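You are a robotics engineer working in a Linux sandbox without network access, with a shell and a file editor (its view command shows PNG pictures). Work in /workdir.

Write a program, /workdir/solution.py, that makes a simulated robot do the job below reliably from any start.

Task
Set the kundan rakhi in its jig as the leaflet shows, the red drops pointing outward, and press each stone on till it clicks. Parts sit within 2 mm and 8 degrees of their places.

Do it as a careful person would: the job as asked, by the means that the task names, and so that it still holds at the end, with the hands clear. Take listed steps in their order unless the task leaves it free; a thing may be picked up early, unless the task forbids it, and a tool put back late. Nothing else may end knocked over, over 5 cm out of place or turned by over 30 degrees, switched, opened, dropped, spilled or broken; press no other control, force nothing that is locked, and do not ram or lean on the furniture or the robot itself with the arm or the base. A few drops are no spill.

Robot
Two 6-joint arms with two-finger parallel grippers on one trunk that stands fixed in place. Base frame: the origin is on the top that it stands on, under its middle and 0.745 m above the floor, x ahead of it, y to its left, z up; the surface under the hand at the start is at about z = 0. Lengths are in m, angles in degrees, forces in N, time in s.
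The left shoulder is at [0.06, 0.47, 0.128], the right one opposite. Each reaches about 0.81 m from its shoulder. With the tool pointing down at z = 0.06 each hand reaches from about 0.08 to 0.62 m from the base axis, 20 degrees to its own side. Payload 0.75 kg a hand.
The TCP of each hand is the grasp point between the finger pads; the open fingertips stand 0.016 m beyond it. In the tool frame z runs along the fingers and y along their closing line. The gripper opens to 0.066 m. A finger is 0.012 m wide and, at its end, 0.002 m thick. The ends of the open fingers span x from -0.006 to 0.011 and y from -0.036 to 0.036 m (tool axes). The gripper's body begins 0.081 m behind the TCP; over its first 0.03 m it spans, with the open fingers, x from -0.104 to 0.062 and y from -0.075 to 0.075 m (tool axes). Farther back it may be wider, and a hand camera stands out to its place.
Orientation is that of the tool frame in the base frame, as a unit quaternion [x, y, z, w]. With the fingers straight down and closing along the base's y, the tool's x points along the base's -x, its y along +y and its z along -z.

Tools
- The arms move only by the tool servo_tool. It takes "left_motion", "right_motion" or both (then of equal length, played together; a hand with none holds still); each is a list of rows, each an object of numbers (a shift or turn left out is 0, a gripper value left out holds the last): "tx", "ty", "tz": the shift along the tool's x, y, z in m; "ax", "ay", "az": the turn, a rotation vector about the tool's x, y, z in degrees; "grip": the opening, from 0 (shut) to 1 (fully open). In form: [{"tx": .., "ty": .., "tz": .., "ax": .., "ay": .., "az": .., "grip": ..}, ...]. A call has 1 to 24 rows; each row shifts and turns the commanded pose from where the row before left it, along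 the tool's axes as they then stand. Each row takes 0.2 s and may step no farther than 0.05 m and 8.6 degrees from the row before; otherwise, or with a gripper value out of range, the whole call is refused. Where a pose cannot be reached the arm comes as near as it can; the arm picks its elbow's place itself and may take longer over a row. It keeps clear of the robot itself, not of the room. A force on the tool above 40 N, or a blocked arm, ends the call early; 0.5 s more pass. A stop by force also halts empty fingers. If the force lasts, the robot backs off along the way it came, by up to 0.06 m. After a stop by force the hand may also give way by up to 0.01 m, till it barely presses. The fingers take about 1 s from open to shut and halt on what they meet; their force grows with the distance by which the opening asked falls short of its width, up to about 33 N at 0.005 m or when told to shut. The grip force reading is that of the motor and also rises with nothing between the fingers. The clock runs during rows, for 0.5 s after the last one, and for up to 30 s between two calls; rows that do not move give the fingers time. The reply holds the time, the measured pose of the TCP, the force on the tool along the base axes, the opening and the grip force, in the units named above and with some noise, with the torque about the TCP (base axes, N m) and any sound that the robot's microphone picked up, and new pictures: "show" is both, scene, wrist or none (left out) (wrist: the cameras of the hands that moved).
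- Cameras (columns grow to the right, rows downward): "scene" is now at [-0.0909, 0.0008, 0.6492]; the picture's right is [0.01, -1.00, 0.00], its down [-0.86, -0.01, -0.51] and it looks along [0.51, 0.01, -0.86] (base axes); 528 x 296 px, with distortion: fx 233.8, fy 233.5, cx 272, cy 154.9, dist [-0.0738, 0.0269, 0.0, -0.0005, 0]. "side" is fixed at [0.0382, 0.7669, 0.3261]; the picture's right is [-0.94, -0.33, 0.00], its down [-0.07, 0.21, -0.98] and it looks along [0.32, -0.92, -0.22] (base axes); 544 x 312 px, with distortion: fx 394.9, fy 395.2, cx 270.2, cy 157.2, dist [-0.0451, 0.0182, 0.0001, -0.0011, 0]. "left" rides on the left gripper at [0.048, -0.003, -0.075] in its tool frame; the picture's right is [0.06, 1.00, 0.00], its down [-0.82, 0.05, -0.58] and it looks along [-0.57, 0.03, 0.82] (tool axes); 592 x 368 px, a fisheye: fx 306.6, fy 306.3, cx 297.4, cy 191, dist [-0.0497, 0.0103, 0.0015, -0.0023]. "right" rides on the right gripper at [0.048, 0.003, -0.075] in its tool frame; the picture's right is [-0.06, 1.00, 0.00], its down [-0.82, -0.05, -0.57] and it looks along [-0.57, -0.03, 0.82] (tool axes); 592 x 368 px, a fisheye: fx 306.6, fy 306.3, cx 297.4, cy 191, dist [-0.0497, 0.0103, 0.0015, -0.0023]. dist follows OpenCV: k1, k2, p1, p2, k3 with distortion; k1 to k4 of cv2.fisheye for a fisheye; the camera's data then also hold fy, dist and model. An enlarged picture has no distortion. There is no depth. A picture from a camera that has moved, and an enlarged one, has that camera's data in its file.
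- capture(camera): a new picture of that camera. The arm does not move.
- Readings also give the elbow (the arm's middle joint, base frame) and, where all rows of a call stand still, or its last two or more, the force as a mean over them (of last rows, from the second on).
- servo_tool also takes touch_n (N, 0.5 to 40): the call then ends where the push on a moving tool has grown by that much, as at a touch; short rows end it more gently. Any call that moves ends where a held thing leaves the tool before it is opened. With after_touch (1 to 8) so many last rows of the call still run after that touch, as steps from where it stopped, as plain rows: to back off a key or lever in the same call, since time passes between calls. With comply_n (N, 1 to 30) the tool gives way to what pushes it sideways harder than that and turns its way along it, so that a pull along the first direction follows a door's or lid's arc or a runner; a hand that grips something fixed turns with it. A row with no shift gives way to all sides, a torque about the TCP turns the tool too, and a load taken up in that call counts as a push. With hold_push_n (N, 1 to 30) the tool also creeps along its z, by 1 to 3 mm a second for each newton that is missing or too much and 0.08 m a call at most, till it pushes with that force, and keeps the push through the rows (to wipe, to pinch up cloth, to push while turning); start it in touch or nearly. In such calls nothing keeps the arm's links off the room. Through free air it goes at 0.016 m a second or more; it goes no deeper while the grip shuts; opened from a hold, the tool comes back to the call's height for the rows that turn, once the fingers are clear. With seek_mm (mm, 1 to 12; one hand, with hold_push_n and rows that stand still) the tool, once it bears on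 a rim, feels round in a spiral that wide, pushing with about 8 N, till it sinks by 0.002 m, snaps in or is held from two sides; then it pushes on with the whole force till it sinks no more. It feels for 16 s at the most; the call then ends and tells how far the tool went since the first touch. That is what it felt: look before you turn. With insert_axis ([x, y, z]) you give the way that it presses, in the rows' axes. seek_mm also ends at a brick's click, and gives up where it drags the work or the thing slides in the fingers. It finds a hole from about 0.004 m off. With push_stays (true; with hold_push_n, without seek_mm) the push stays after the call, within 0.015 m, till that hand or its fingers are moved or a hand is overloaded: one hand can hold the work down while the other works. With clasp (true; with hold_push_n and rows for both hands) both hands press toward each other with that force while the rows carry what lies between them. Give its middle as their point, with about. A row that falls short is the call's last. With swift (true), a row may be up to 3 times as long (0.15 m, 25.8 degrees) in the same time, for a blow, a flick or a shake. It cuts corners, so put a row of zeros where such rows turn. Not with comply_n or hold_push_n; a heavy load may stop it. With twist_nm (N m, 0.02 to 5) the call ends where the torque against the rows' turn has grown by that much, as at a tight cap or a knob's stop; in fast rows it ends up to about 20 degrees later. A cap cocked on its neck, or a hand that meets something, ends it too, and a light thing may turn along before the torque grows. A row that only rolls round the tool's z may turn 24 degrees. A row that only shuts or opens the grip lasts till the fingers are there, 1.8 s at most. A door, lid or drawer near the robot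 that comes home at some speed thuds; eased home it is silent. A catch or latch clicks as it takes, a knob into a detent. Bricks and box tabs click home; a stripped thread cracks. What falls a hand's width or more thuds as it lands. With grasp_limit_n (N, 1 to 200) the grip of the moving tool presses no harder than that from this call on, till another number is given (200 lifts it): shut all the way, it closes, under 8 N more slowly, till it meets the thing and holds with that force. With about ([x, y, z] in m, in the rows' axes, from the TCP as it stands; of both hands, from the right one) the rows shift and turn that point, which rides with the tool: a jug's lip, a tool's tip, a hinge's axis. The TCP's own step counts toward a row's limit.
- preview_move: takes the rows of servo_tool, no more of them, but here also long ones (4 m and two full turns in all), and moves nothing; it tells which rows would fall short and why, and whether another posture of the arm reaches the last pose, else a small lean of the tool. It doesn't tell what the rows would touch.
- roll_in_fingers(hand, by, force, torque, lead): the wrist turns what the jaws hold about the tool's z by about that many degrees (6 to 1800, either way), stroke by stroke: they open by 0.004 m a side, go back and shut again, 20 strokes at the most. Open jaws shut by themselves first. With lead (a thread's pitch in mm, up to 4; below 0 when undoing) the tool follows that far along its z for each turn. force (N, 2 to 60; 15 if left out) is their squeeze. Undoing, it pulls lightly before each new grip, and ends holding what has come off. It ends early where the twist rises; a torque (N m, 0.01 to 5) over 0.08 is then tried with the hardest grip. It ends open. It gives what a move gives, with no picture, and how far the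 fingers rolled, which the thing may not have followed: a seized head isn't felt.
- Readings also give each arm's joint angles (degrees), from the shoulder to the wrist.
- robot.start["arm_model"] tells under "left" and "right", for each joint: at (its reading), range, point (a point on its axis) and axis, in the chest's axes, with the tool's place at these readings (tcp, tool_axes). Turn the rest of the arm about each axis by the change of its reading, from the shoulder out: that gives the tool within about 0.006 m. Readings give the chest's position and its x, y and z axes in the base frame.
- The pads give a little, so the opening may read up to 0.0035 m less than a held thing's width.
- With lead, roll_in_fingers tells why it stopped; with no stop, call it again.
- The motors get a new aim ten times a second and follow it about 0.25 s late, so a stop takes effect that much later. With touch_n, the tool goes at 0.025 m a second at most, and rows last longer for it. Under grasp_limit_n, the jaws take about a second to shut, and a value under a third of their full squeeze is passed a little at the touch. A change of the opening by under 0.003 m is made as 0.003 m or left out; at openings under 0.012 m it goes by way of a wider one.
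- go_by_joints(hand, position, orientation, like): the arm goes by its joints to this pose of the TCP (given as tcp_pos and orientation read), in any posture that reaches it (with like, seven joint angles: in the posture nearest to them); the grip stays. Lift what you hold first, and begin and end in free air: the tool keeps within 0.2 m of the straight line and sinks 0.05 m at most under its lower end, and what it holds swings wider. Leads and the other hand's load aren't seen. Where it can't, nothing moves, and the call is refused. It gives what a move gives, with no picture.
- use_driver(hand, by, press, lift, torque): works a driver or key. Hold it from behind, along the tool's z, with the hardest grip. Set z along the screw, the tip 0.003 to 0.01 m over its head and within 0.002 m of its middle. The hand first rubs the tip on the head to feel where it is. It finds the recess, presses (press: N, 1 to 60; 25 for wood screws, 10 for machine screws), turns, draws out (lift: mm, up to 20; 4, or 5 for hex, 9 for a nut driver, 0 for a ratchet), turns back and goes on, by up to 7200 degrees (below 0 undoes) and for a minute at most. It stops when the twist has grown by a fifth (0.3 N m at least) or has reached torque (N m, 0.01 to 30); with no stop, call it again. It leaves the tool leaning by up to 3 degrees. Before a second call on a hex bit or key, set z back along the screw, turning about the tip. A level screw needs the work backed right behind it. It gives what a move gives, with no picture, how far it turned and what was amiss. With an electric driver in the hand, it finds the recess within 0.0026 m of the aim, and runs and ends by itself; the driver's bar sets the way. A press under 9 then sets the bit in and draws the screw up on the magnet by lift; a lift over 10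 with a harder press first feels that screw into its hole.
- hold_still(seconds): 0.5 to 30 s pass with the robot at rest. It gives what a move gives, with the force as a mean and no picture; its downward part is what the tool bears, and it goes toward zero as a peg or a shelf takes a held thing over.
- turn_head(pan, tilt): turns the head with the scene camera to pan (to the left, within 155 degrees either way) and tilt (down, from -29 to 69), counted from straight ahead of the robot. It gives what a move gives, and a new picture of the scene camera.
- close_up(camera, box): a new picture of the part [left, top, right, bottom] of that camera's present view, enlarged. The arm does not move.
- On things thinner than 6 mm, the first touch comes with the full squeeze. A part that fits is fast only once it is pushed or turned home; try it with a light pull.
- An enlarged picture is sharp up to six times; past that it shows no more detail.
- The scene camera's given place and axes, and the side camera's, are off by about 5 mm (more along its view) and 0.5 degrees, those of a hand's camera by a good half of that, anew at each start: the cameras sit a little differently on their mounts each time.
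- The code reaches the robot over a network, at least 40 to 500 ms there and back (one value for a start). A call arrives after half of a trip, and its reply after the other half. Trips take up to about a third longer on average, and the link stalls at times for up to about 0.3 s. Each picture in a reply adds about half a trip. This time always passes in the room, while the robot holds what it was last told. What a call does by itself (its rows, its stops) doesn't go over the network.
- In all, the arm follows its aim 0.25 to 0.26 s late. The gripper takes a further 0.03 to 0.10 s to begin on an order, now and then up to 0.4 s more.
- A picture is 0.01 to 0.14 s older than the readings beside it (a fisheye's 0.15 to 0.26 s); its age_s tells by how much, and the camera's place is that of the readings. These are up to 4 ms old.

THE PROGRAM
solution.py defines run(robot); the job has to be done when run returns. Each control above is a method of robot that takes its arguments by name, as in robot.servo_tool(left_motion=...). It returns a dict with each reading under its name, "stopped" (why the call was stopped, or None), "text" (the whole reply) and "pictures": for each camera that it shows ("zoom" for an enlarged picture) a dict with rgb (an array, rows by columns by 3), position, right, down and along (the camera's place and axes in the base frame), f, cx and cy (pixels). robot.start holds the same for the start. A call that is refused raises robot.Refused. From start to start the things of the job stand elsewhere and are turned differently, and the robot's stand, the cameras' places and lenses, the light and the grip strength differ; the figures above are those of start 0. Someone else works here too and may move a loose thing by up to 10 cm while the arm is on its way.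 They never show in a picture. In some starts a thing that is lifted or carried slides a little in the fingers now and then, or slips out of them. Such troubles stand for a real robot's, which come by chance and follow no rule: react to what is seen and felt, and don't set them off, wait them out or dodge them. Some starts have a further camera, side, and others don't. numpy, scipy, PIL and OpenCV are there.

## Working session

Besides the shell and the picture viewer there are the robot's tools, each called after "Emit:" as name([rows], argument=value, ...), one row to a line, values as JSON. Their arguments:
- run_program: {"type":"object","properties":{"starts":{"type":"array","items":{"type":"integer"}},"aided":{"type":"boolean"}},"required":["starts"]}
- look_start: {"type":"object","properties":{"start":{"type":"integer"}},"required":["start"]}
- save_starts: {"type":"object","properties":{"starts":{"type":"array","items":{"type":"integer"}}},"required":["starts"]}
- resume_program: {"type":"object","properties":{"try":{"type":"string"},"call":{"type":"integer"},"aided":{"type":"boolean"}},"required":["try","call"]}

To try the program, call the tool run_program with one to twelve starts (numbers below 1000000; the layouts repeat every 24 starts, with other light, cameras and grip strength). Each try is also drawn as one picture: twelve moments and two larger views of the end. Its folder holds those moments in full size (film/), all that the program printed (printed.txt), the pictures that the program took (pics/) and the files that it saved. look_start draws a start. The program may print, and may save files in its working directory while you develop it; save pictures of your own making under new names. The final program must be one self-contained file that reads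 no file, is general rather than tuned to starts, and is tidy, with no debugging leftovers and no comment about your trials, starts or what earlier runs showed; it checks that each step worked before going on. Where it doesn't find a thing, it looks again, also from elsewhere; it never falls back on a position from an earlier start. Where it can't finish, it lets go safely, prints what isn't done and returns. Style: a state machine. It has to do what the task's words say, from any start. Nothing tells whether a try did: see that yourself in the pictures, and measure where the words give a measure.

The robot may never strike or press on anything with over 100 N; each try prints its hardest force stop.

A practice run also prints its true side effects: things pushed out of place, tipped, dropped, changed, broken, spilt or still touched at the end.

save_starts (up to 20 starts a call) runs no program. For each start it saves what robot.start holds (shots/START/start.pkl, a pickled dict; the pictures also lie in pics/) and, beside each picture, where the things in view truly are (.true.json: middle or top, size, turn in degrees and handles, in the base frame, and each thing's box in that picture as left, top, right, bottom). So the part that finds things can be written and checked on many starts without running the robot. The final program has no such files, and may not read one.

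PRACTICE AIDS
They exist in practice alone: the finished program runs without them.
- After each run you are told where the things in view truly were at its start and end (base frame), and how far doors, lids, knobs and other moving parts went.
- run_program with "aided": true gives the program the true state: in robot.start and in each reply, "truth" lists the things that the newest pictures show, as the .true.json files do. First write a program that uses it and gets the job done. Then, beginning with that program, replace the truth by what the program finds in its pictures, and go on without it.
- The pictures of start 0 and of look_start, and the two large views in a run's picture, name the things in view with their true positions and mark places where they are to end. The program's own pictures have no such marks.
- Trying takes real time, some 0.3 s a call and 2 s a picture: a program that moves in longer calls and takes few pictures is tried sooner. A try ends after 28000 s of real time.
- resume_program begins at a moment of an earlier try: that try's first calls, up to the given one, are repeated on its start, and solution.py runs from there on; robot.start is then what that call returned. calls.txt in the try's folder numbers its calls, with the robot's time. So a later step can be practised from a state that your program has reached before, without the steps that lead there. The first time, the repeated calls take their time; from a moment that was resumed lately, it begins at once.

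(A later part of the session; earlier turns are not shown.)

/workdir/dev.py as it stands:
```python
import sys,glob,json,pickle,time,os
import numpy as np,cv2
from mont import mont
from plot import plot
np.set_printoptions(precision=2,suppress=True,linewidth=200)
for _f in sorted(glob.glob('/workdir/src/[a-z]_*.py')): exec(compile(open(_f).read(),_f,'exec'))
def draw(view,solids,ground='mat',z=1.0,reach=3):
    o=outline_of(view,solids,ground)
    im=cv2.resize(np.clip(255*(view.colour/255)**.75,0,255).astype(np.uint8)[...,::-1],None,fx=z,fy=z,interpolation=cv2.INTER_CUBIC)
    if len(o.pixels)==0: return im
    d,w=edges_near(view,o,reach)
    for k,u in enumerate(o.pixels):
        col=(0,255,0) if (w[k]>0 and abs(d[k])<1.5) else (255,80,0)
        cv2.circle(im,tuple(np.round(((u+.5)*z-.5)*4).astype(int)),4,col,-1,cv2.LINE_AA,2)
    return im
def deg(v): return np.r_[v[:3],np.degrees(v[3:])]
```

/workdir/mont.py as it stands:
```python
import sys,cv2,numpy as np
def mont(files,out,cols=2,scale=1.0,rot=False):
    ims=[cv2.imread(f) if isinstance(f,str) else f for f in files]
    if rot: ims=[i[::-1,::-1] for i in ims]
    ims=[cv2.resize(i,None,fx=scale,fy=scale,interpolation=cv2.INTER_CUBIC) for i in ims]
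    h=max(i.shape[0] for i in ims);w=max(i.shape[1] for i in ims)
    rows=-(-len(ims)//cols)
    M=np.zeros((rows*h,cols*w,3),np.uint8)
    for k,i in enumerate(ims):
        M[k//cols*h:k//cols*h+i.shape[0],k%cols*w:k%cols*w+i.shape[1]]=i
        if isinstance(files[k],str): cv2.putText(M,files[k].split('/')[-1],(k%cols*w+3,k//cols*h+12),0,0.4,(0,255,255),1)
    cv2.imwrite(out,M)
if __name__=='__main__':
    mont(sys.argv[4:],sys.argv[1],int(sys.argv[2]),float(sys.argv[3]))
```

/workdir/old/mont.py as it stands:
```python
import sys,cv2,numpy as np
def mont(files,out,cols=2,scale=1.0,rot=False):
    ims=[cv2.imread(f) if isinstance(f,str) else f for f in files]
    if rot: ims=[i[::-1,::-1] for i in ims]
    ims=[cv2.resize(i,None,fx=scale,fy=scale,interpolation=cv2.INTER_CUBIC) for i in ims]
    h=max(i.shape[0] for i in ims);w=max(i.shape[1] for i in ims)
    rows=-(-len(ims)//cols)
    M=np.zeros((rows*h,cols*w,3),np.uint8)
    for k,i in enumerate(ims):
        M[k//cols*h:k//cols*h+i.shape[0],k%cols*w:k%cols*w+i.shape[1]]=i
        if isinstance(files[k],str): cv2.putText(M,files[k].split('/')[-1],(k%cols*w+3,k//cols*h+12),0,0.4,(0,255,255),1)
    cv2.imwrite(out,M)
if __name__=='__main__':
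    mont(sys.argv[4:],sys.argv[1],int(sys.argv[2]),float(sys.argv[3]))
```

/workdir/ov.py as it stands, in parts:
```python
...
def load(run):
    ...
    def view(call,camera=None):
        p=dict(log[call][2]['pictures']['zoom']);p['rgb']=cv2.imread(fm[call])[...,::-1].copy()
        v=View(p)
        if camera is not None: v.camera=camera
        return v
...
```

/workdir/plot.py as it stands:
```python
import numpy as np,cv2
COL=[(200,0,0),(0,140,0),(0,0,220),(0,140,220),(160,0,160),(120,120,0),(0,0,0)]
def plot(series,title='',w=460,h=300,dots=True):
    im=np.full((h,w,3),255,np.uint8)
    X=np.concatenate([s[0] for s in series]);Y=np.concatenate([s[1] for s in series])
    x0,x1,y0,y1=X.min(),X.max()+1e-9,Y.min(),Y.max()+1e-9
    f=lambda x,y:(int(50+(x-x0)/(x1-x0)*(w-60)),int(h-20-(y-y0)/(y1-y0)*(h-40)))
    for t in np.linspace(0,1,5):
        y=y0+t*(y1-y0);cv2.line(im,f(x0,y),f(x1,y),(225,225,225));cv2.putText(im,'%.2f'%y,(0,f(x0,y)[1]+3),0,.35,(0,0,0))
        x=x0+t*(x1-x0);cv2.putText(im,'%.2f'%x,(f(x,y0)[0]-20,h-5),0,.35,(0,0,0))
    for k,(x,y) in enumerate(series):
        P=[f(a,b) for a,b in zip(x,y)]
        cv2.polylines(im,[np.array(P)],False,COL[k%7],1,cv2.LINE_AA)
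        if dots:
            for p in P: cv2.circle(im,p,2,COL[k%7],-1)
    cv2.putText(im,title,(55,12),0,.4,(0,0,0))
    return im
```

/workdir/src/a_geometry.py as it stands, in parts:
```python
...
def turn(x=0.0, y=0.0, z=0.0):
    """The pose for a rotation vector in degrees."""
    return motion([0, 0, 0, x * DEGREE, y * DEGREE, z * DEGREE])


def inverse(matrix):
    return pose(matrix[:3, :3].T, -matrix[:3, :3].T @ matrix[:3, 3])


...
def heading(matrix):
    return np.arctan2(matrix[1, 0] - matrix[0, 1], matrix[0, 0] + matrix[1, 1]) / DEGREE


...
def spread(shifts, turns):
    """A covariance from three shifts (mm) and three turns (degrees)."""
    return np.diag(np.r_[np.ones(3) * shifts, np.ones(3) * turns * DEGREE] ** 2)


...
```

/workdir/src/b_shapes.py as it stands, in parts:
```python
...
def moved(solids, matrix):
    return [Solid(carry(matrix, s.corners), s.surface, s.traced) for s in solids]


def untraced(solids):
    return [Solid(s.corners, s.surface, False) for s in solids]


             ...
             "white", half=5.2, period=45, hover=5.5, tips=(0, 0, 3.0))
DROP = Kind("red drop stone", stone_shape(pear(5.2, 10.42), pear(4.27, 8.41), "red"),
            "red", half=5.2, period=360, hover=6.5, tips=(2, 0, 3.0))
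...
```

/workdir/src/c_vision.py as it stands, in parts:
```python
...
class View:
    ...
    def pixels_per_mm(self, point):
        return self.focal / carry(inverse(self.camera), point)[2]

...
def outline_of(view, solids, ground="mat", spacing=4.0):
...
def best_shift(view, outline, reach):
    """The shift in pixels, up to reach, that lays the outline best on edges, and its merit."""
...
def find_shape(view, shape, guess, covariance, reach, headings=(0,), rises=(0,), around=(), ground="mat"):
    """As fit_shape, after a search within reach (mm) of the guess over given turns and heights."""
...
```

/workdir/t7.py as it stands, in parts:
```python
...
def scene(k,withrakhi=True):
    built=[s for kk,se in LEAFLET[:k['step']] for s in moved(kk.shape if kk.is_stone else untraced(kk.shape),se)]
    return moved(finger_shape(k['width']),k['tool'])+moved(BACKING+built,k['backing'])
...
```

```bash
cd /workdir && cat src/d_arm.py src/e_survey.py src/f_plan.py; cat rec.py; cat ov.py; cat t7.py; cat v1.py; cat build.sh
```

```text
# ----------------------------------------------------------------------- arms

FULL_OPENING = 66.0
WRIST_TO_TCP = 200.0
LONGEST_STRETCH = 600.0
FRICTION_BAND = np.array([0.2, 0.85, 0.5, 0.2, 0.2, 0.15]) * DEGREE
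COMPLIANCE = 1 / np.array([43e3, 200e3, 180e3, 10.4e3, 37.1e3, 10.4e3])     # radians per N mm
FREE_PUSH = 3.5     # N that friction alone shows on the way down
TOUCH_PUSH = 2.5    # N more that tell of a touch


class Setback(Exception):
    """A step did not go as it should."""


def rows_for(change):
    """The rows of servo_tool that add up to a change of pose, in a straight line."""
    ahead, twist = np.split(vector_of(change), 2)
    count = int(max(np.linalg.norm(ahead) / 45, np.linalg.norm(twist) / (8 * DEGREE))) + 1
    steps = [motion(np.r_[0, 0, 0, -twist * k / count])[:3, :3] @ ahead for k in range(count)]
    return [dict(zip(("tx", "ty", "tz", "ax", "ay", "az"), (np.r_[step / 1000, twist / DEGREE] / count).tolist()))
            for step in steps]


class Chain:
    """The kinematics of one arm."""

    def __init__(self, model, chest):
        self.used = [k for k, axis in enumerate(model["axis"]) if any(axis)]
        self.rest = np.array(model["at"])[self.used] * DEGREE
        self.points = (np.array(model["point"])[self.used] + chest) * 1000
        axes = np.array(model["axis"])[self.used]
        self.axes = axes / np.linalg.norm(axes, axis=1, keepdims=True)
        self.limits = np.array(model["range"])[self.used] * DEGREE
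        self.home = pose(Rotation.from_matrix(np.array(model["tool_axes"]).T).as_matrix(),
                         (np.array(model["tcp"]) + chest) * 1000)
        self.shoulder = self.points[1]

    def forward(self, joints):
        """The tool's pose, and its motion about the base's origin for each joint."""
        link, axes, points = np.eye(4), [], []
        for axis, point, angle in zip(self.axes, self.points, joints - self.rest):
            axes.append(link[:3, :3] @ axis)
            points.append(link[:3, :3] @ point + link[:3, 3])
            rotation = cv2.Rodrigues(axis * angle)[0]
            link = link @ pose(rotation, point - rotation @ point)
        return link @ self.home, np.c_[np.cross(points, axes), axes].T

    def tool(self, joints):
        return self.forward(joints)[0]

    def stretch(self, tool):
        return np.linalg.norm(carry(tool, (0, 0, -WRIST_TO_TCP)) - self.shoulder)

    def solve(self, goal, joints=None):
        """The joint angles for a tool pose, or None."""
        if joints is None:
            toward = goal[:2, 3] - self.shoulder[:2]
            joints = np.array([np.arctan2(toward[1], toward[0]) * self.axes[0, 2], 0.4, 1.3, 0, 1.4, 0])
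            joints[5] = heading(inverse(self.tool(joints)) @ goal) * DEGREE * np.sign(
                self.axes[5] @ self.home[:3, 2])
        for _ in range(40):
            tool, jacobian = self.forward(joints)
            miss = vector_of(inverse(tool) @ goal)
            if abs(miss).max() < 1e-5:
                return np.r_[joints[:5], wrapped(joints[5], 2 * np.pi)]
            step = np.linalg.lstsq(adjoint(inverse(tool)) @ jacobian, miss, rcond=None)[0]
            joints = joints + step * min(1, 0.4 / abs(step).max())
        return None


class Arm:
    """One arm with its gripper and camera. Poses are true ones: the readings, less their errors."""

    def __init__(self, robot, side):
        self.robot, self.side = robot, side
        self.chain = Chain(robot.start["arm_model"][side], np.array(robot.start["chest position"]))
        self.lens = robot.start["pictures"][side]
        self.take(robot.start)
        self.given_mount = inverse(self.chain.tool(self.joints)) @ camera_pose(self.lens)
        self.mount = self.given_mount
        self.offsets = np.zeros(6)
        self.aim = self.chain.tool(self.joints)
        self.sag = np.array([0, -0.45, 0, 0, 0, 0]) * DEGREE
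        self.clicked = False

    def take(self, reply):
        read = pose(Rotation.from_quat(reply[self.side + "_orientation"]).as_matrix(),
                    np.array(reply[self.side + "_tcp_pos"]) * 1000)
        rounded = np.array(reply[self.side + "_joint angles"])[self.chain.used] * DEGREE
        exact = self.chain.solve(read, rounded)
        self.joints = rounded if exact is None else exact
        self.width = reply[self.side + "_width"] * 1000
        self.push = reply[self.side + "_wrist_force"][2]

    @property
    def tool(self):
        return self.chain.tool(self.joints + self.offsets)

    def fingers(self):
        return moved(finger_shape(self.width), self.tool)

    def joints_for(self, goal, stretch=591.0, margin=8.0):
        """The readings at which the tool has a pose, or None if it is out of reach."""
        joints = self.chain.solve(goal) if self.chain.stretch(goal) <= stretch else None
        if joints is None:
            return None
        joints = wrapped(joints - self.offsets, 2 * np.pi)
        low, high = self.chain.limits.T
        return joints if ((joints > low + margin * DEGREE) & (joints < high - margin * DEGREE)).all() else None

    def near(self, goal, joints=None):
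        """The readings for a pose close to given ones."""
        joints = self.joints if joints is None else joints
        exact = self.chain.solve(goal, joints + self.offsets)
        if exact is None:
            raise Setback("out of reach")
        return joints + wrapped(exact - self.offsets - joints, 2 * np.pi)

    def outward(self, goal):
        way = np.r_[goal[:2, 3] - self.chain.shoulder[:2], 0]
        return way / np.linalg.norm(way)

    def drawn_in(self, goal):
        """A pose, shifted toward the shoulder if it is too far."""
        return shift(*-1.1 * max(self.chain.stretch(goal) - LONGEST_STRETCH, 0) * self.outward(goal)) @ goal

    def play(self, rows):
        reply = self.robot.servo_tool(**{self.side + "_motion": rows})
        self.take(reply)
        self.clicked |= any(sound in str(reply.get("heard")) for sound in ("snap", "click"))
        if reply.get("heard"): self.robot.say("  heard", reply["heard"])  #D
        if "leant" in reply["text"]: self.robot.say("  LEANT")  #D
        if reply["stopped"]:
            self.aim = self.chain.tool(self.joints)
            raise Setback(reply["stopped"])
        if "out of reach" in reply["text"]:
            self.aim = self.chain.tool(self.joints + self.sag)
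            raise Setback("the arm fell short")

    def send(self, aims, opening=None, rest=1):
        """Plays a path of the motors' aims, given as joint angles."""
        poses = [self.aim, *map(self.chain.tool, aims)]
        rows = [row for before, after in zip(poses, poses[1:]) for row in rows_for(inverse(before) @ after)]
        rows += [{"tx": 0.0} for _ in range(rest)]
        if opening is not None:
            rows[0]["grip"] = float(np.clip(opening / FULL_OPENING, 0, 1))
        for first in range(0, len(rows), 24):
            self.play(rows[first:first + 24])
        self.aim = poses[-1]

    def grip(self, opening):
        self.send([], opening, rest=4)

    def follow(self, path, opening=None):
        """Moves through free air along joint readings, aiming past each joint's friction and sag."""
        aims, lead = [], self.sag + 1
        for before, after in zip([self.joints, *path], path):
            last, lead = lead, self.sag + FRICTION_BAND * np.clip((after - before) / (0.05 * DEGREE), -1, 1)
            if abs(lead - last)[1:3].max() > FRICTION_BAND[2]:
                aims.append(before + lead)
            aims.append(after + lead)
        self.send(aims, opening)
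        slid = abs(after - before) > 0.1 * DEGREE
        self.sag = np.clip(self.sag + 0.6 * slid * np.clip(after - self.joints, -DEGREE, DEGREE),
                           -2 * DEGREE, 2 * DEGREE)

    def go(self, *goals, opening=None):
        """Moves in straight lines, turning the wrist the way its joints allow."""
        path = [self.joints]
        for goal in map(self.drawn_in, goals):
            start, end = path[-1], self.joints_for(goal, LONGEST_STRETCH + 2, margin=0)
            if end is None:
                raise Setback("out of reach")
            here = self.chain.tool(start + self.offsets)[:3, 3]
            count = int(max(np.linalg.norm(goal[:3, 3] - here) / 35, abs(end - start).max() / (7 * DEGREE))) + 1
            for share in np.arange(1, count + 1) / count:
                between = start + (end - start) * share
                turned = self.chain.tool(between + self.offsets)[:3, :3]
                path.append(self.near(self.drawn_in(pose(turned, here + (goal[:3, 3] - here) * share)), between))
        self.follow(path[1:], opening)

    def gap(self, goal, point):
        """How far a point of the tool lies from where it is at a pose."""
        return carry(self.tool, point) - carry(goal, point)

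    def creep(self, goal, point, aside, height, steps=6, stride=6.0):
        """Sinks a point of the tool to where it is at a pose, or till it touches; tells if it got there."""
        touching = max(self.push, FREE_PUSH) + TOUCH_PUSH
        for step in range(steps + 1):
            gap = self.gap(goal, point)
            if stride < 6: self.robot.say("     creep", gap, self.push)  #D
            if np.hypot(*gap[:2]) < aside and abs(gap[2]) < height:
                return True
            aim = self.chain.solve(shift(*-0.65 * np.r_[gap[:2], min(gap[2], stride)]) @ self.aim, self.joints)
            if step == steps or gap[2] < -height or aim is None or self.push > touching:
                return False
            self.send([aim], rest=0)

    def settle(self, goal, point, aside, height):
        """As creep, from free air. Friction makes a joint that turns back lag widely,
        so the tool comes down at a slant and creeps on the same way."""
        slant = carry(turn(z=45), 2.1 * self.outward(goal)) + [0, 0, 6]
        for slack in (1, 1.3, 1.6, 2, 2.5, 3, 3.5):
            self.follow([self.near(self.drawn_in(shift(*slant * share) @ goal)) for share in (2.7, 1.6, 1)])
            first = self.gap(goal, point) - slant  #D
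            if self.creep(goal, point, aside * slack, height * slack):
                self.robot.say("  settled", slack, first, self.gap(goal, point), round(self.chain.stretch(goal)))  #D
                return
        raise Setback("the hand does not get to its place")

    def push_till_click(self, point, most):
        """Pushes down at a point of the tool, harder and harder, and then eases off without lifting."""
        tool, motions = self.chain.forward(self.joints + self.offsets)
        down = np.array([0, 0, -1.0])
        give = COMPLIANCE * (motions.T @ np.r_[down, np.cross(carry(tool, point), down)])
        friction = FRICTION_BAND * np.sign(give) * [0, 1, 1, 0, 0, 0]
        start = self.joints + self.sag
        for force in range(1, most + 2, 3):
            if self.clicked or self.push > most - 3:
                break
            self.send([start + friction + give * force])
            self.robot.say("     push", force, carry(self.tool, point) - carry(tool, point), self.push)  #D
        self.send([start + 0.6 * friction])
        self.robot.say("     eased", carry(self.tool, point) - carry(tool, point), self.push)  #D

    def look(self, point, radius):
        """An enlarged picture of what lies within a radius of a point."""
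        box = box_around(self.lens, self.tool @ self.mount, point, radius)
        view = View(self.robot.close_up(camera=self.side, box=box)["pictures"]["zoom"])
        exact = self.chain.solve(view.camera @ inverse(self.given_mount), self.joints)
        if exact is not None:
            self.joints = exact
        view.camera = self.tool @ self.mount
        return view


class Calibration:
    """Finds an arm's zero errors, its camera's mount and the backing's place from all sightings."""

    SIGMAS = np.r_[10, 10, 10, 1e-5, 1e-5, 1.0, [3 * DEGREE] * 6, [4] * 3, [0.35 * DEGREE] * 3]

    def __init__(self, arm, backing):
        self.arm, self.backing, self.first = arm, backing, backing
        self.sightings = []

    def add(self, view, fit, of_fingers=False):
        slack = spread(0.1, 0.3) if of_fingers else spread(0.2, 0.15)
        weight = fit.information @ np.linalg.inv(np.eye(6) + slack @ fit.information)
        self.sightings.append((None if of_fingers else self.arm.joints, inverse(view.camera) @ fit.pose, weight))
        for _ in range(3):
            self.improve()

    def improve(self):
        arm = self.arm
        state = np.r_[vector_of(inverse(self.first) @ self.backing), arm.offsets,
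                      vector_of(inverse(arm.given_mount) @ arm.mount)]
        normal, gradient = np.diag(self.SIGMAS ** -2), state / self.SIGMAS ** 2
        for joints, seen, weight in self.sightings:
            jacobian = np.zeros((6, 18))
            jacobian[:, 12:] = adjoint(inverse(seen))
            if joints is None:
                miss = vector_of(arm.mount @ seen)
            else:
                tool, motions = arm.chain.forward(joints + arm.offsets)
                miss = vector_of(inverse(self.backing) @ tool @ arm.mount @ seen)
                jacobian[:, :12] = np.c_[-np.eye(6), adjoint(inverse(self.backing)) @ motions]
            trust = weight / (1 + miss @ weight @ miss / 50)
            normal += jacobian.T @ trust @ jacobian
            gradient += jacobian.T @ trust @ miss
        step = -np.linalg.solve(normal, gradient)
        self.backing = self.backing @ motion(step[:6])
        arm.offsets = arm.offsets + step[6:12]
        arm.mount = arm.mount @ motion(step[12:])


# --------------------------------------------------------------------- survey

# The share of a thing's patch that its telling surface takes at the least.
SHARES = {"wood": 1.0, "gold": 0.45, "white": 0.15, "red": 0.15, "green": 0.15}


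@dataclass
class Patch:
    """Something that stands out from its ground, as seen from straight above."""
    middle: np.ndarray
    width: float
    shares: dict
    ground: str

    def doubt(self, width, surface):
        """How unlike it is to a thing of a given width and surface that lies on the mat."""
        colour = 3 * max(1 - self.shares[surface] / SHARES[surface], 0)
        foreign = 3 * min(max(self.shares[gem] / SHARES[gem] for gem in {"red", "green"} - {surface}), 1)
        size = (self.width - width - 3) / (1.5 + 0.04 * width)
        return colour ** 2 + foreign ** 2 + size ** 2 + 6 * (self.ground != "mat")


def chart_of(views, middle, reach, step):
    """A level around a point: its points, and their tones against those of the mat."""
    across = np.arange(-reach, reach, step)
    points = np.dstack([*np.meshgrid(across, across), np.zeros((len(across),) * 2)]) + middle
    tones, margins = np.zeros(points.shape, np.float32), np.zeros(points.shape[:2])
    for view in views:
        pixels = view.project(points).astype(np.float32)
        margin = np.minimum(pixels, view.size - 1 - pixels).min(2)
        better = margin > margins
        tones[better] = cv2.remap(view.tone, pixels, None, cv2.INTER_LINEAR)[better, :3]
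        margins[better] = margin[better]
    seen = tones[margins > 0]
    tones -= np.median(seen[seen[:, 2] < np.percentile(seen[:, 2], 20)], 0)
    tones[margins <= 0] = TONES["table"]
    return points, tones


def patches_on(views, middle, reach, step):
    """What stands out within reach of a point, taken to lie at that point's height."""
    def worked(image, operation, diameter):
        return cv2.morphologyEx(image, operation, cv2.getStructuringElement(cv2.MORPH_ELLIPSE, (diameter,) * 2))

    points, tones = chart_of(views, middle, reach, step)
    light = tones[..., 2].copy()
    tones[..., 2] -= worked(worked(light, cv2.MORPH_CLOSE, 15 // step), cv2.MORPH_OPEN, 75 // step)
    marked = np.uint8((np.hypot(tones[..., 0], tones[..., 1]) > 0.27) | (tones[..., 2] > 0.5))
    marked = worked(marked, cv2.MORPH_CLOSE, 3)
    _, holes, sizes, _ = cv2.connectedComponentsWithStats(1 - marked, connectivity=4)
    marked[sizes[holes, cv2.CC_STAT_AREA] < (40 / step) ** 2] = 1
    count, labels = cv2.connectedComponents(worked(marked, cv2.MORPH_OPEN, 9))
    depth = cv2.distanceTransform(marked, cv2.DIST_L2, 5)
    surfaces = np.array([TONES[surface] / np.linalg.norm(TONES[surface]) for surface in SHARES])
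    patches = []
    for own in (labels == label for label in range(1, count)):
        width = (2 * depth[own].max() - 1) * step
        if np.ptp(points[own], axis=0).max() < 1.6 * width + 25:
            amounts = tones[own] @ surfaces.T
            shares = np.bincount(amounts.argmax(1), amounts.max(1) > 0.4, len(SHARES)) / own.sum()
            beside = (worked(np.uint8(own), cv2.MORPH_DILATE, 21 // step) > 0) & ~own
            patches.append(Patch(points[own].mean(0), width, dict(zip(SHARES, shares)),
                                 "table" if np.percentile(light[beside], 75) > 0.55 else "mat"))
    return patches


# ------------------------------------------------------------------- planning

# Corners of the gripper's body in the tool frame.
BODY = np.array(list(product((-104, 62), (-75, 75), (-81, -111))), float)
LEAFLET_FOOT = 165.0
LEAFLET_SLOPE = np.tan(25 * DEGREE)


def strain(arm, tool, backing):
    """How awkward a pose is for an arm; infinite if it is out of reach or too near the leaflet or the table."""
    body = carry(tool, BODY) - backing[:3, 3]
    if (body[:, 0] > LEAFLET_FOOT + LEAFLET_SLOPE * (body[:, 2] + FELT_HEIGHT)).any() or body[:, 2].min() < 15:
        return np.inf
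    joints = arm.joints_for(tool)
    if joints is None:
        return np.inf
    return (max(arm.chain.stretch(tool) - 555, 0) / 16) ** 2 + (joints[5] / (150 * DEGREE)) ** 4


def grasps_of(kind):
    """Poses of the tool on a part, each with its cost, the upright ones first."""
    tilts, flips = sorted(range(-32, 33, 4), key=abs), (0, 180) if kind.tips[0] else (0,)
    for tilt, side, flip in product(tilts, range(0, 360, kind.period), flips):
        tips = turn(z=side) @ shift(*kind.tips) @ shift(z=3.5 * abs(np.sin(tilt * DEGREE)))
        yield (tilt / (8 if kind.is_stone else 11)) ** 2, tips @ turn(z=flip) @ turn(y=tilt) @ DOWN @ shift(*-FINGERTIP)


def best_seat(arm, kind, seat, grasp, backing):
    """Of a seat's equal turns, the easiest one that keeps the fingers off the borders, and its strain."""
    turns = [seat @ turn(z=angle) for angle in range(0, 360, kind.period)]
    return min(((strain(arm, backing @ turned @ grasp, backing), turned) for turned in turns
                if abs((turned @ grasp)[:2, 1] @ seat[:2, 3]) <= 0.4 * np.hypot(*seat[:2, 3])),
               key=lambda option: option[0], default=(np.inf, seat))


def best_grasp(arm, kind, part, seat, backing, failed=()):
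    """The grasp with which an arm best takes a part and sets it on its seat, and its cost.
    Grasps like those that have failed cost more."""
    best = np.inf, None
    for cost, grasp in grasps_of(kind):
        cost += 3 * sum(np.linalg.norm(vector_of(inverse(tool) @ part @ grasp)[3:]) < 10 * DEGREE for tool in failed)
        if cost < best[0]:
            cost += strain(arm, part @ grasp, backing)
        if cost < best[0]:
            cost += best_seat(arm, kind, seat, grasp, backing)[0]
        if cost < best[0]:
            best = cost, grasp
    return best


def facing(arm, point, rotation, distance):
    """The tool's pose at which its camera sees a point from a distance, just clear of the fingertips."""
    ray = FINGERTIP + [8, 0, 0] - arm.mount[:3, 3]
    return shift(*point) @ rotation @ shift(*-arm.mount[:3, 3] - ray * distance / np.linalg.norm(ray))


def varied_views(arm, backing, count):
    """Poses that show the backing with the joints set as differently as can be, the easiest first."""
    options = []
    tilts = [(0, 0), (20, 0), (-20, 0), (0, 20), (0, -25), (15, -20), (-15, -20), (15, 20), (-15, 20), (0, 35)]
    for yaw, tilt, distance in product(range(-173, 180, 30), tilts, (150, 190)):
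        tool = facing(arm, backing[:3, 3], turn(z=yaw) @ DOWN @ turn(*tilt), distance)
        tips = carry(tool, FINGERTIP + [[0, 36, 0], [0, -36, 0]])
        cost = strain(arm, tool, backing) if tips[:, 2].min() > backing[2, 3] + 35 else np.inf
        if cost < 6:
            options.append((cost + np.hypot(*tilt) / 10 - distance / 100, arm.joints_for(tool), tool))
    chosen = sorted(options, key=lambda option: option[0])[:1]
    while len(chosen) < min(count, len(options)):
        chosen.append(max(options, key=lambda option: min(
            np.linalg.norm((option[1] - other[1]) * [1, 1, 1, 1, 1, 0.4]) for other in chosen)))
    return [tool for _, _, tool in chosen[:1] + sorted(chosen[1:], key=lambda option: option[1][5])]


import pickle, os, sys, types
np.set_printoptions(precision=2, suppress=True, linewidth=200)
RESUME = None
class _P(pickle.Pickler):
    def persistent_id(s, o):
        if isinstance(o, Rec): return 'robot'
        if isinstance(o, type) and globals().get(o.__name__) is o and o.__name__ in ('Arm', 'Chain', 'Patch', 'Solid', 'Kind', 'Calibration'): return o.__name__
class Rec:
    def __init__(s, robot):
        s._r = robot; s.start = robot.start; s.Refused = robot.Refused; s.note = None; s.base = 0
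        if RESUME: s.start = pickle.load(open(f'/workdir/runs/{RESUME[0]}/log.pkl', 'rb'))[0][2]; s.base = RESUME[1]
        s.log = [('start', {}, s.start, None)]; s.out = open('notes.txt', 'w'); s.now = robot.start.get('t', 0); s.keep = []; s.states = []
    def __getattr__(s, n):
        f = getattr(s._r, n)
        def g(**kw):
            r = f(**kw); d = dict(r)
            d['pictures'] = {c: {k: v for k, v in p.items() if k != 'rgb'} for c, p in r.get('pictures', {}).items()}
            s.log.append((n, kw, d, s.note)); s.now = r.get('t', s.now); return r
        return g
    def say(s, *a):
        print('[%d %.0fs]' % (s.base + len(s.log) - 1, s.now), *a, file=s.out, flush=True)
    def mark(s, job, state):
        import io
        s.say(state.__name__, job.step, job.kind.name if job.step < 13 else '')
        lens = [a.__dict__.pop('lens') for a in job.arms]
        b = io.BytesIO(); _P(b).dump(job.__dict__); s.states.append((s.base + len(s.log) - 1, state.__name__, b.getvalue()))
        for a, l in zip(job.arms, lens): a.lens = l
    def resume(s, job):
        import io
        if not RESUME: return None
        st = [x for x in pickle.load(open(f'/workdir/runs/{RESUME[0]}/states.pkl', 'rb')) if x[0] == RESUME[1]]
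        st = [x for x in st if x[1] == RESUME[2]] or st
        u = type('U', (pickle.Unpickler,), dict(persistent_load=lambda _, n: s if n == 'robot' else globals()[n]))
        fresh = job.arms
        job.__dict__.update(u(io.BytesIO(st[0][2])).load())
        for a, f in zip(job.arms, fresh): a.__dict__ = {**f.__dict__, **a.__dict__}
        return getattr(job, RESUME[2])
    def sighted(s, job, view, guess, fit):
        f = sys._getframe(2); names = []
        while f.f_code.co_name != 'run': names.append(f.f_code.co_name); f = f.f_back
        tag = '/'.join(n.replace('sight_', '') for n in names[::-1] if n != 'sight_part')
        s.say('  ', tag, deg(vector_of(inverse(guess) @ fit.pose)), round(fit.support, 2), fit.edges)
        a = job.arm
        s.keep.append(dict(tag=tag, call=len(s.log) - 1, side=a.side, camera=view.camera, tool=a.tool, width=a.width, guess=guess, pose=fit.pose, support=fit.support, edges=fit.edges, kind=job.kind.name if job.step < 13 else None, backing=job.backing, step=job.step, held=job.held))
    def save(s):
        pickle.dump(s.log, open('log.pkl', 'wb')); pickle.dump(s.keep, open('keep.pkl', 'wb')); pickle.dump(s.states, open('states.pkl', 'wb'))
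def deg(v): return np.r_[v[:3], np.degrees(v[3:])]
from dev import *
def load(run):
    log=pickle.load(open(f'runs/{run}/log.pkl','rb'));keep=pickle.load(open(f'runs/{run}/keep.pkl','rb'))
    files=sorted(glob.glob(f'runs/{run}/pics/*zoom*.png'))
    zc=[i for i,l in enumerate(log) if 'zoom' in l[2].get('pictures',{})]
    assert len(files)==len(zc),(len(files),len(zc))
    fm=dict(zip(zc,files))
    def view(call,camera=None):
        p=dict(log[call][2]['pictures']['zoom']);p['rgb']=cv2.imread(fm[call])[...,::-1].copy()
        v=View(p)
        if camera is not None: v.camera=camera
        return v
    return log,keep,view
from ov import *
import dev, an21
def scene(k,withrakhi=True):
    built=[s for kk,se in LEAFLET[:k['step']] for s in moved(kk.shape if kk.is_stone else untraced(kk.shape),se)]
    return moved(finger_shape(k['width']),k['tool'])+moved(BACKING+built,k['backing'])
def refit(k,view,cov,guess=None,reach=3):
    kind=LEAFLET[k['step']][0]
    return find_shape(view(k['call'],k['camera']),kind.shape,k['guess'] if guess is None else guess,cov,reach,around=scene(k))
runs='023_start0 023_start8 024_start1 024_start13 024_start4 024_start8'.split()
if __name__=='__main__':
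  for run in runs:
    log,keep,view=load(run)
    for step in range(4):
        ks=[k for k in keep if k['step']==step]
        held=[k for k in ks if 'held' in k['tag']][:3]
        if not held: continue
        takes=[k for k in ks if k['tag'].startswith('take') and k['call']<held[0]['call']][-2:]
        g=inverse(held[0]['tool'])@held[0]['guess']
        for eb in (0.01,1.0):
            dev.EDGE_BIAS=eb;s=''
            for k in takes:
                f=refit(k,view,spread(2,(0.5,0.5,3)));s+=' t%5.1f(%.2f)'%(f.pose[2,3]-k['backing'][2,3]+7,f.support)
            for k in held:
                f=refit(k,view,spread(1,(2,2,20)),k['tool']@g);s+=' | %5.1f %5.1f %5.1f (%.2f) b%s'%(*((inverse(k['tool'])@f.pose)-g)[:3,3],f.support,np.round(dev.LAST_BIAS[[0,3]],1))
            print(run[4:],step,eb,s)
from ov import *
import sys
ims=[]
for spec in sys.argv[1:]:
    run,call,*n=spec.split(':');call=int(call);n=int(n[0]) if n else 0
    log,keep,view=load(run)
    k=[k for k in keep if k['call']==call][n]
    kind=[K for K in KINDS.values() if K.name==k['kind']][0]
    v=view(call,k['camera'])
    if 'backing' in k['tag'] or 'calib' in k['tag']:
        sh=moved(BACKING+untraced([s for kk,se in LEAFLET[:k['step']] for s in moved(kk.shape,se)]),k['pose'])
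    else: sh=moved(kind.shape,k['pose'])
    ar=moved(finger_shape(k['width']),k['tool'])
    im=draw(v,sh+untraced(ar),z=1.0)
    im=cv2.resize(im,(700,700),interpolation=cv2.INTER_AREA) if im.shape[0]>700 else cv2.resize(im,(700,700))
    cv2.putText(im,f"{spec} {k['tag']} {k['support']:.2f}",(5,20),0,.6,(255,255,255),2)
    ims.append(im)
while len(ims)%2: ims.append(ims[0]*0)
cv2.imwrite('pics/v1.png',np.vstack([np.hstack(ims[i:i+2]) for i in range(0,len(ims),2)]))
cd /workdir
if [ "$1" = final ]; then cat src/[a-z]_*.py | grep -v '#D$' > solution.py; else cat src/[a-z]_*.py rec.py > solution.py; fi
python3 -m py_compile solution.py && wc -l solution.py
```

```bash
cd /workdir && ls runs | tr '\n' ' '; cat > t8.py <<'EOF'
from ov import *
import t7, sys
for run in sys.argv[1:]:
    try: log,keep,view=load(run)
    except Exception as e: print(run,'skip',repr(e)[:50]); continue
    for k in keep:
        if 'held' in k['tag'] and k['kind']=='red drop stone':
            v=view(k['call'],k['camera']); ar=t7.scene(k); cov=spread(1,(2,2,20))
            a=find_shape(v,DROP.shape,k['guess'],cov,3,around=ar)
            b=find_shape(v,DROP.shape,k['guess'],cov,3,headings=range(-36,37,6),around=ar)
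            ha,hb=[heading(inverse(k['guess'])@f.pose) for f in (a,b)]
            if abs(ha-hb)>4 or abs(hb)>6:
                print(run,k['call'],'plain %5.1f %.2f %3d | search %5.1f %.2f %3d'%(ha,a.support,a.edges,hb,b.support,b.edges),flush=True)
EOF
time python3 t8.py $(ls runs | grep -E '^02[0-8]_')
```

```text
002_start1 004_start0 005_start0 006_start0 007_start0 008_start15 008_start5 008_start6 009_start15 009_start5 009_start9 010_start9 011_start9 012_start1 012_start42 012_start5 013_start9 014_start10 014_start11 014_start19 014_start2 014_start20 014_start27 014_start37 014_start4 014_start46 014_start8 015_start0 015_start8 015_start9 016_start0 017_start0 018_start0 018_start13 018_start3 018_start8 019_start0 020_start0 020_start8 021_start0 022_start0 023_start0 023_start13 023_start4 023_start8 024_start1 024_start13 024_start4 024_start8 025_start1 026_start0 027_start0 028_start53 028_start58 028_start59 028_start63 028_start68 023_start0 267 plain   1.6 0.53 149 | search  24.9 0.77 210
025_start1 skip FileNotFoundError(2, 'No such file or directory')
028_start59 344 plain   0.5 0.67 146 | search -34.4 0.61 102
028_start59 346 plain  -1.2 0.59 117 | search  34.5 0.71 178
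028_start59 353 plain   0.3 0.75 181 | search -28.3 0.67 147
028_start59 356 plain   0.3 0.63 144 | search  27.8 0.77 215
028_start59 367 plain   0.4 0.77 162 | search -35.4 0.72 131
028_start59 370 plain  -0.9 0.62 124 | search  34.9 0.70 174
028_start59 378 plain   0.3 0.75 173 | search -29.6 0.68 141
028_start59 381 plain   0.5 0.58 121 | search  29.1 0.74 190
028_start59 399 plain   0.2 0.72 149 | search -34.9 0.65 116
028_start63 368 plain  -1.2 0.73 158 | search -34.8 0.69 122
028_start63 370 plain   0.0 0.64 129 | search  34.3 0.74 187
real	0m18.194s
user	0m18.034s
sys	0m0.205s
```

```bash
cd /workdir && cat dev.py | head -40; cat > t9.py <<'EOF'
from ov import *
import t7, sys
def trials_of(view, shape, guess, reach, headings, around):
    middle = guess[:3, 3]; out=[]
    for angle in headings:
        trial = guess @ turn(z=angle)
        outline = outline_of(view, moved(shape, trial) + untraced(around))
        step, merit = best_shift(view, outline, reach * view.pixels_per_mm(middle))
        out.append((angle, merit, len(outline.pixels)))
    return np.array(out)
for spec in sys.argv[1:]:
    run,call=spec.split(':');log,keep,view=load(run)
    k=[k for k in keep if k['call']==int(call)][0]
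    v=view(k['call'],k['camera'])
    t=trials_of(v,DROP.shape,k['guess'],3,range(-36,37,6),t7.scene(k))
    print(spec); print(t[:,1]); print(t[:,2].astype(int)); print((t[:,1]*t[:,2]).astype(int))
EOF
python3 t9.py 028_start59:344 028_start59:346 028_start59:353 028_start59:367 028_start59:399 028_start63:368 023_start0:267; grep -nE "locate|SETBACK" runs/028_start59/notes.txt | sed -n 1,60p
```

```text
import sys,glob,json,pickle,time,os
import numpy as np,cv2
from mont import mont
from plot import plot
np.set_printoptions(precision=2,suppress=True,linewidth=200)
for _f in sorted(glob.glob('/workdir/src/[a-z]_*.py')): exec(compile(open(_f).read(),_f,'exec'))
def draw(view,solids,ground='mat',z=1.0,reach=3):
    o=outline_of(view,solids,ground)
    im=cv2.resize(np.clip(255*(view.colour/255)**.75,0,255).astype(np.uint8)[...,::-1],None,fx=z,fy=z,interpolation=cv2.INTER_CUBIC)
    if len(o.pixels)==0: return im
    d,w=edges_near(view,o,reach)
    for k,u in enumerate(o.pixels):
        col=(0,255,0) if (w[k]>0 and abs(d[k])<1.5) else (255,80,0)
        cv2.circle(im,tuple(np.round(((u+.5)*z-.5)*4).astype(int)),4,col,-1,cv2.LINE_AA,2)
    return im
def deg(v): return np.r_[v[:3],np.degrees(v[3:])]
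028_start59:344
[0.57 0.54 0.49 0.46 0.42 0.41 0.56 0.42 0.42 0.46 0.43 0.42 0.42]
[170 179 198 213 218 221 222 223 221 218 217 212 201]
[ 97  96  97  97  92  90 123  93  92  99  92  89  85]
028_start59:346
[0.64 0.63 0.63 0.63 0.63 0.63 0.61 0.58 0.51 0.48 0.48 0.58 0.75]
[192 192 192 194 195 196 201 209 238 249 250 248 251]
[121 120 120 122 123 122 122 121 120 119 120 142 187]
028_start59:353
[0.65 0.67 0.66 0.62 0.59 0.61 0.63 0.61 0.54 0.53 0.57 0.57 0.57]
[210 211 218 222 224 230 230 233 236 235 230 221 226]
[137 141 142 138 132 140 145 143 128 125 131 125 129]
028_start59:367
[0.67 0.63 0.6  0.6  0.54 0.57 0.59 0.54 0.52 0.49 0.5  0.52 0.57]
[184 186 193 198 201 203 205 206 209 207 206 193 196]
[123 116 116 119 108 115 121 112 108 102 102 100 110]
028_start59:399
[0.61 0.61 0.58 0.57 0.54 0.5  0.55 0.51 0.51 0.47 0.48 0.5  0.51]
[189 190 197 203 206 210 208 209 210 210 212 196 195]
[115 115 113 115 112 105 113 107 106  99 100  98  99]
028_start63:368
[0.69 0.65 0.6  0.58 0.57 0.58 0.61 0.61 0.59 0.59 0.58 0.56 0.65]
[181 187 207 211 216 221 218 219 217 212 211 211 185]
[124 120 123 121 122 128 131 132 128 124 122 118 120]
023_start0:267
[0.38 0.39 0.36 0.33 0.33 0.34 0.35 0.36 0.36 0.41 0.64 0.54 0.48]
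[236 233 252 259 266 267 269 269 269 263 256 258 229]
[ 89  91  89  86  86  91  94  96  97 106 163 138 110]
21:[35 68s] locate 0 crystal border
22:[37 74s]    locate [-0.36  0.15  0.8  -0.13 -0.21 -0.02] 0.71 411
48:[66 103s] locate 1 ball chain border
49:[68 107s]    locate [-1.34 -0.47  0.53 -0.1  -0.14  0.14] 0.82 228
74:[112 149s] locate 2 ruby border
75:[114 153s]    locate [-2.1  -0.8   1.02 -0.14 -0.28  0.12] 0.82 353
103:[151 187s] locate 3 centre tile
104:[153 191s]    locate [-2.04 -1.18  0.19 -0.11  0.07  0.14] 0.98 392
148:[217 288s] locate 4 white stone
149:[219 291s]    locate [-4.59 -0.38 -0.57  0.1  -0.1   1.8 ] 0.81 114
184:[252 320s] locate 5 red drop stone
185:[254 324s]    locate [-5.03  2.23 -0.98  0.06  0.09  1.95] 0.89 163
216:[290 357s] locate 6 red drop stone
217:[292 361s]    locate [-5.1   1.   -0.66  0.02  0.09  1.92] 0.9 166
249:[326 394s] locate 7 red drop stone
250:[328 398s]    locate [-6.04  0.93 -0.98  0.08  0.11  4.41] 0.93 172
263:[353 429s] SETBACK the red drop stone has slid in the fingers
271:[367 446s] SETBACK the red drop stone has slid in the fingers
279:[378 458s] SETBACK the red drop stone has slid in the fingers
287:[399 480s] SETBACK the red drop stone has slid in the fingers
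291:[405 490s] locate 7 red drop stone
292:[407 494s]    locate [ 1.08  0.36 -1.4   0.15 -0.1  37.25] 0.4 77
295:[409 497s] SETBACK the red drop stone is not between the fingers
297:[409 497s] locate 7 red drop stone
298:[411 499s]    locate [ 0.05 -2.2  -0.64  0.04 -0.19  0.73] 0.34 61
299:[413 501s]    locate [ 0.64 -3.18 -0.23  0.01 -0.05 -2.22] 0.88 52
330:[453 544s] locate 8 red drop stone
331:[456 554s]    locate [-5.43  0.41 -0.79  0.03  0.25  4.92] 0.87 155
363:[492 592s] locate 9 green stone
364:[494 595s]    locate [-3.97  1.55 -1.02 -0.21  0.13  6.65] 0.75 115
404:[538 636s] locate 10 green stone
405:[540 640s]    locate [-3.14  0.48 -0.56 -0.28  0.24  5.19] 0.82 127
439:[578 674s] locate 11 green stone
440:[580 678s]    locate [-4.74 -1.65 -1.36 -0.14  0.16  9.64] 0.79 124
472:[615 710s] locate 12 green stone
473:[617 714s]    locate [-3.4  -2.56 -1.07 -0.16  0.11  3.85] 0.75 115
```

```bash
cd /workdir && sed -n 286,332p runs/028_start59/notes.txt; python3 v1.py 028_start59:407 028_start59:409 028_start59:411 028_start59:413
```

```text
[399 480s]    bring/held [  0.01   0.56  -0.1    0.08   0.13 -34.85] 0.65 116
[399 480s] SETBACK the red drop stone has slid in the fingers
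[399 480s] recover 7 red drop stone
[399 480s] put_down 7 red drop stone
[402 486s]   settled 1 [1.28 1.86 3.64] [-0.8   0.26 -0.46] 564
[405 490s] locate 7 red drop stone
[407 494s]    locate [ 1.08  0.36 -1.4   0.15 -0.1  37.25] 0.4 77
[407 494s] take 7 red drop stone
[409 497s]    take/correct_part [-1.61 -2.58 -0.77  0.1  -0.19 -2.08] 0.28 102
[409 497s] SETBACK the red drop stone is not between the fingers
[409 497s] recover 7 red drop stone
[409 497s] locate 7 red drop stone
[411 499s]    locate [ 0.05 -2.2  -0.64  0.04 -0.19  0.73] 0.34 61
[413 501s]    locate [ 0.64 -3.18 -0.23  0.01 -0.05 -2.22] 0.88 52
[413 501s] take 7 red drop stone
[416 509s]    take/correct_part [ 0.16  0.71 -0.31 -0.02 -0.11 -0.25] 0.71 256
[421 514s]   settled 1 [ 0.49 -0.35  1.07] [-0.15  0.46  0.2 ] 562
[422 514s]    take/correct_part [-0.28 -0.13  0.54 -0.1  -0.1  -0.04] 0.62 246
[423 516s]    width -1.2 sunk 0.5
[423 516s] bring 7 red drop stone
[426 520s]    bring/held [-0.08 -0.1   1.67  0.1   5.24 -0.09] 0.71 167
[428 522s]    bring/held [ 0.38 -0.36  0.71 -0.19  0.22  0.02] 0.72 159
[429 522s]    bring/backing [ 0.22  0.03  0.81  0.14  0.12 -0.17] 0.88 188
[439 532s]   settled 1.3 [0.37 1.03 0.16] [-0.77 -0.02  0.17] 537
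[440 532s]    bring/held [-0.28 -0.48 -0.38 -0.09 -0.62  0.27] 0.6 173
[440 532s]    hover [ 0.91  0.11  6.49  0.18 -0.47  0.62]
[440 532s] press 7 red drop stone
[440 532s]      creep [-0.28  0.15  5.49] 0.3
[441 533s]      creep [-0.27  0.44  4.31] 1.1
[442 534s]      creep [ 0.5  -0.38  3.51] 1.8
[443 535s]      creep [1.14 0.65 3.61] 3.3
[444 536s]      creep [ 0.8  -0.3   0.93] 3.5
[444 536s]    lowered [-0.15 -0.41  1.93 -0.16 -0.64  0.63] 3.5
[445 537s]      push 1 [ 0.08  0.24 -1.01] 7.4
[446 538s]   heard snap
[446 538s]      push 4 [-0.28  0.11 -1.97] 8.9
[447 538s]      eased [-0.28  0.01 -1.97] 6.0
[447 538s] release 7 red drop stone
[450 543s] inspect 7 red drop stone
[452 544s]    inspect/seated/backing [ 0.91 -0.41 -0.02  0.09  0.06 -0.24] 0.86 253
[453 544s]    inspect/seated [ 0.53  0.24  0.06 -0.02  0.07  1.49] 0.82 222
[453 544s]    SEATED [0.53 1.49]
[453 544s] choose 8 red drop stone
[453 544s]   plan right 0.7 0.4 [ 460.4  -152.44   20.42] tilt 0
[453 544s] locate 8 red drop stone
[456 554s]    locate [-5.43  0.41 -0.79  0.03  0.25  4.92] 0.87 155
[456 554s] take 8 red drop stone
```

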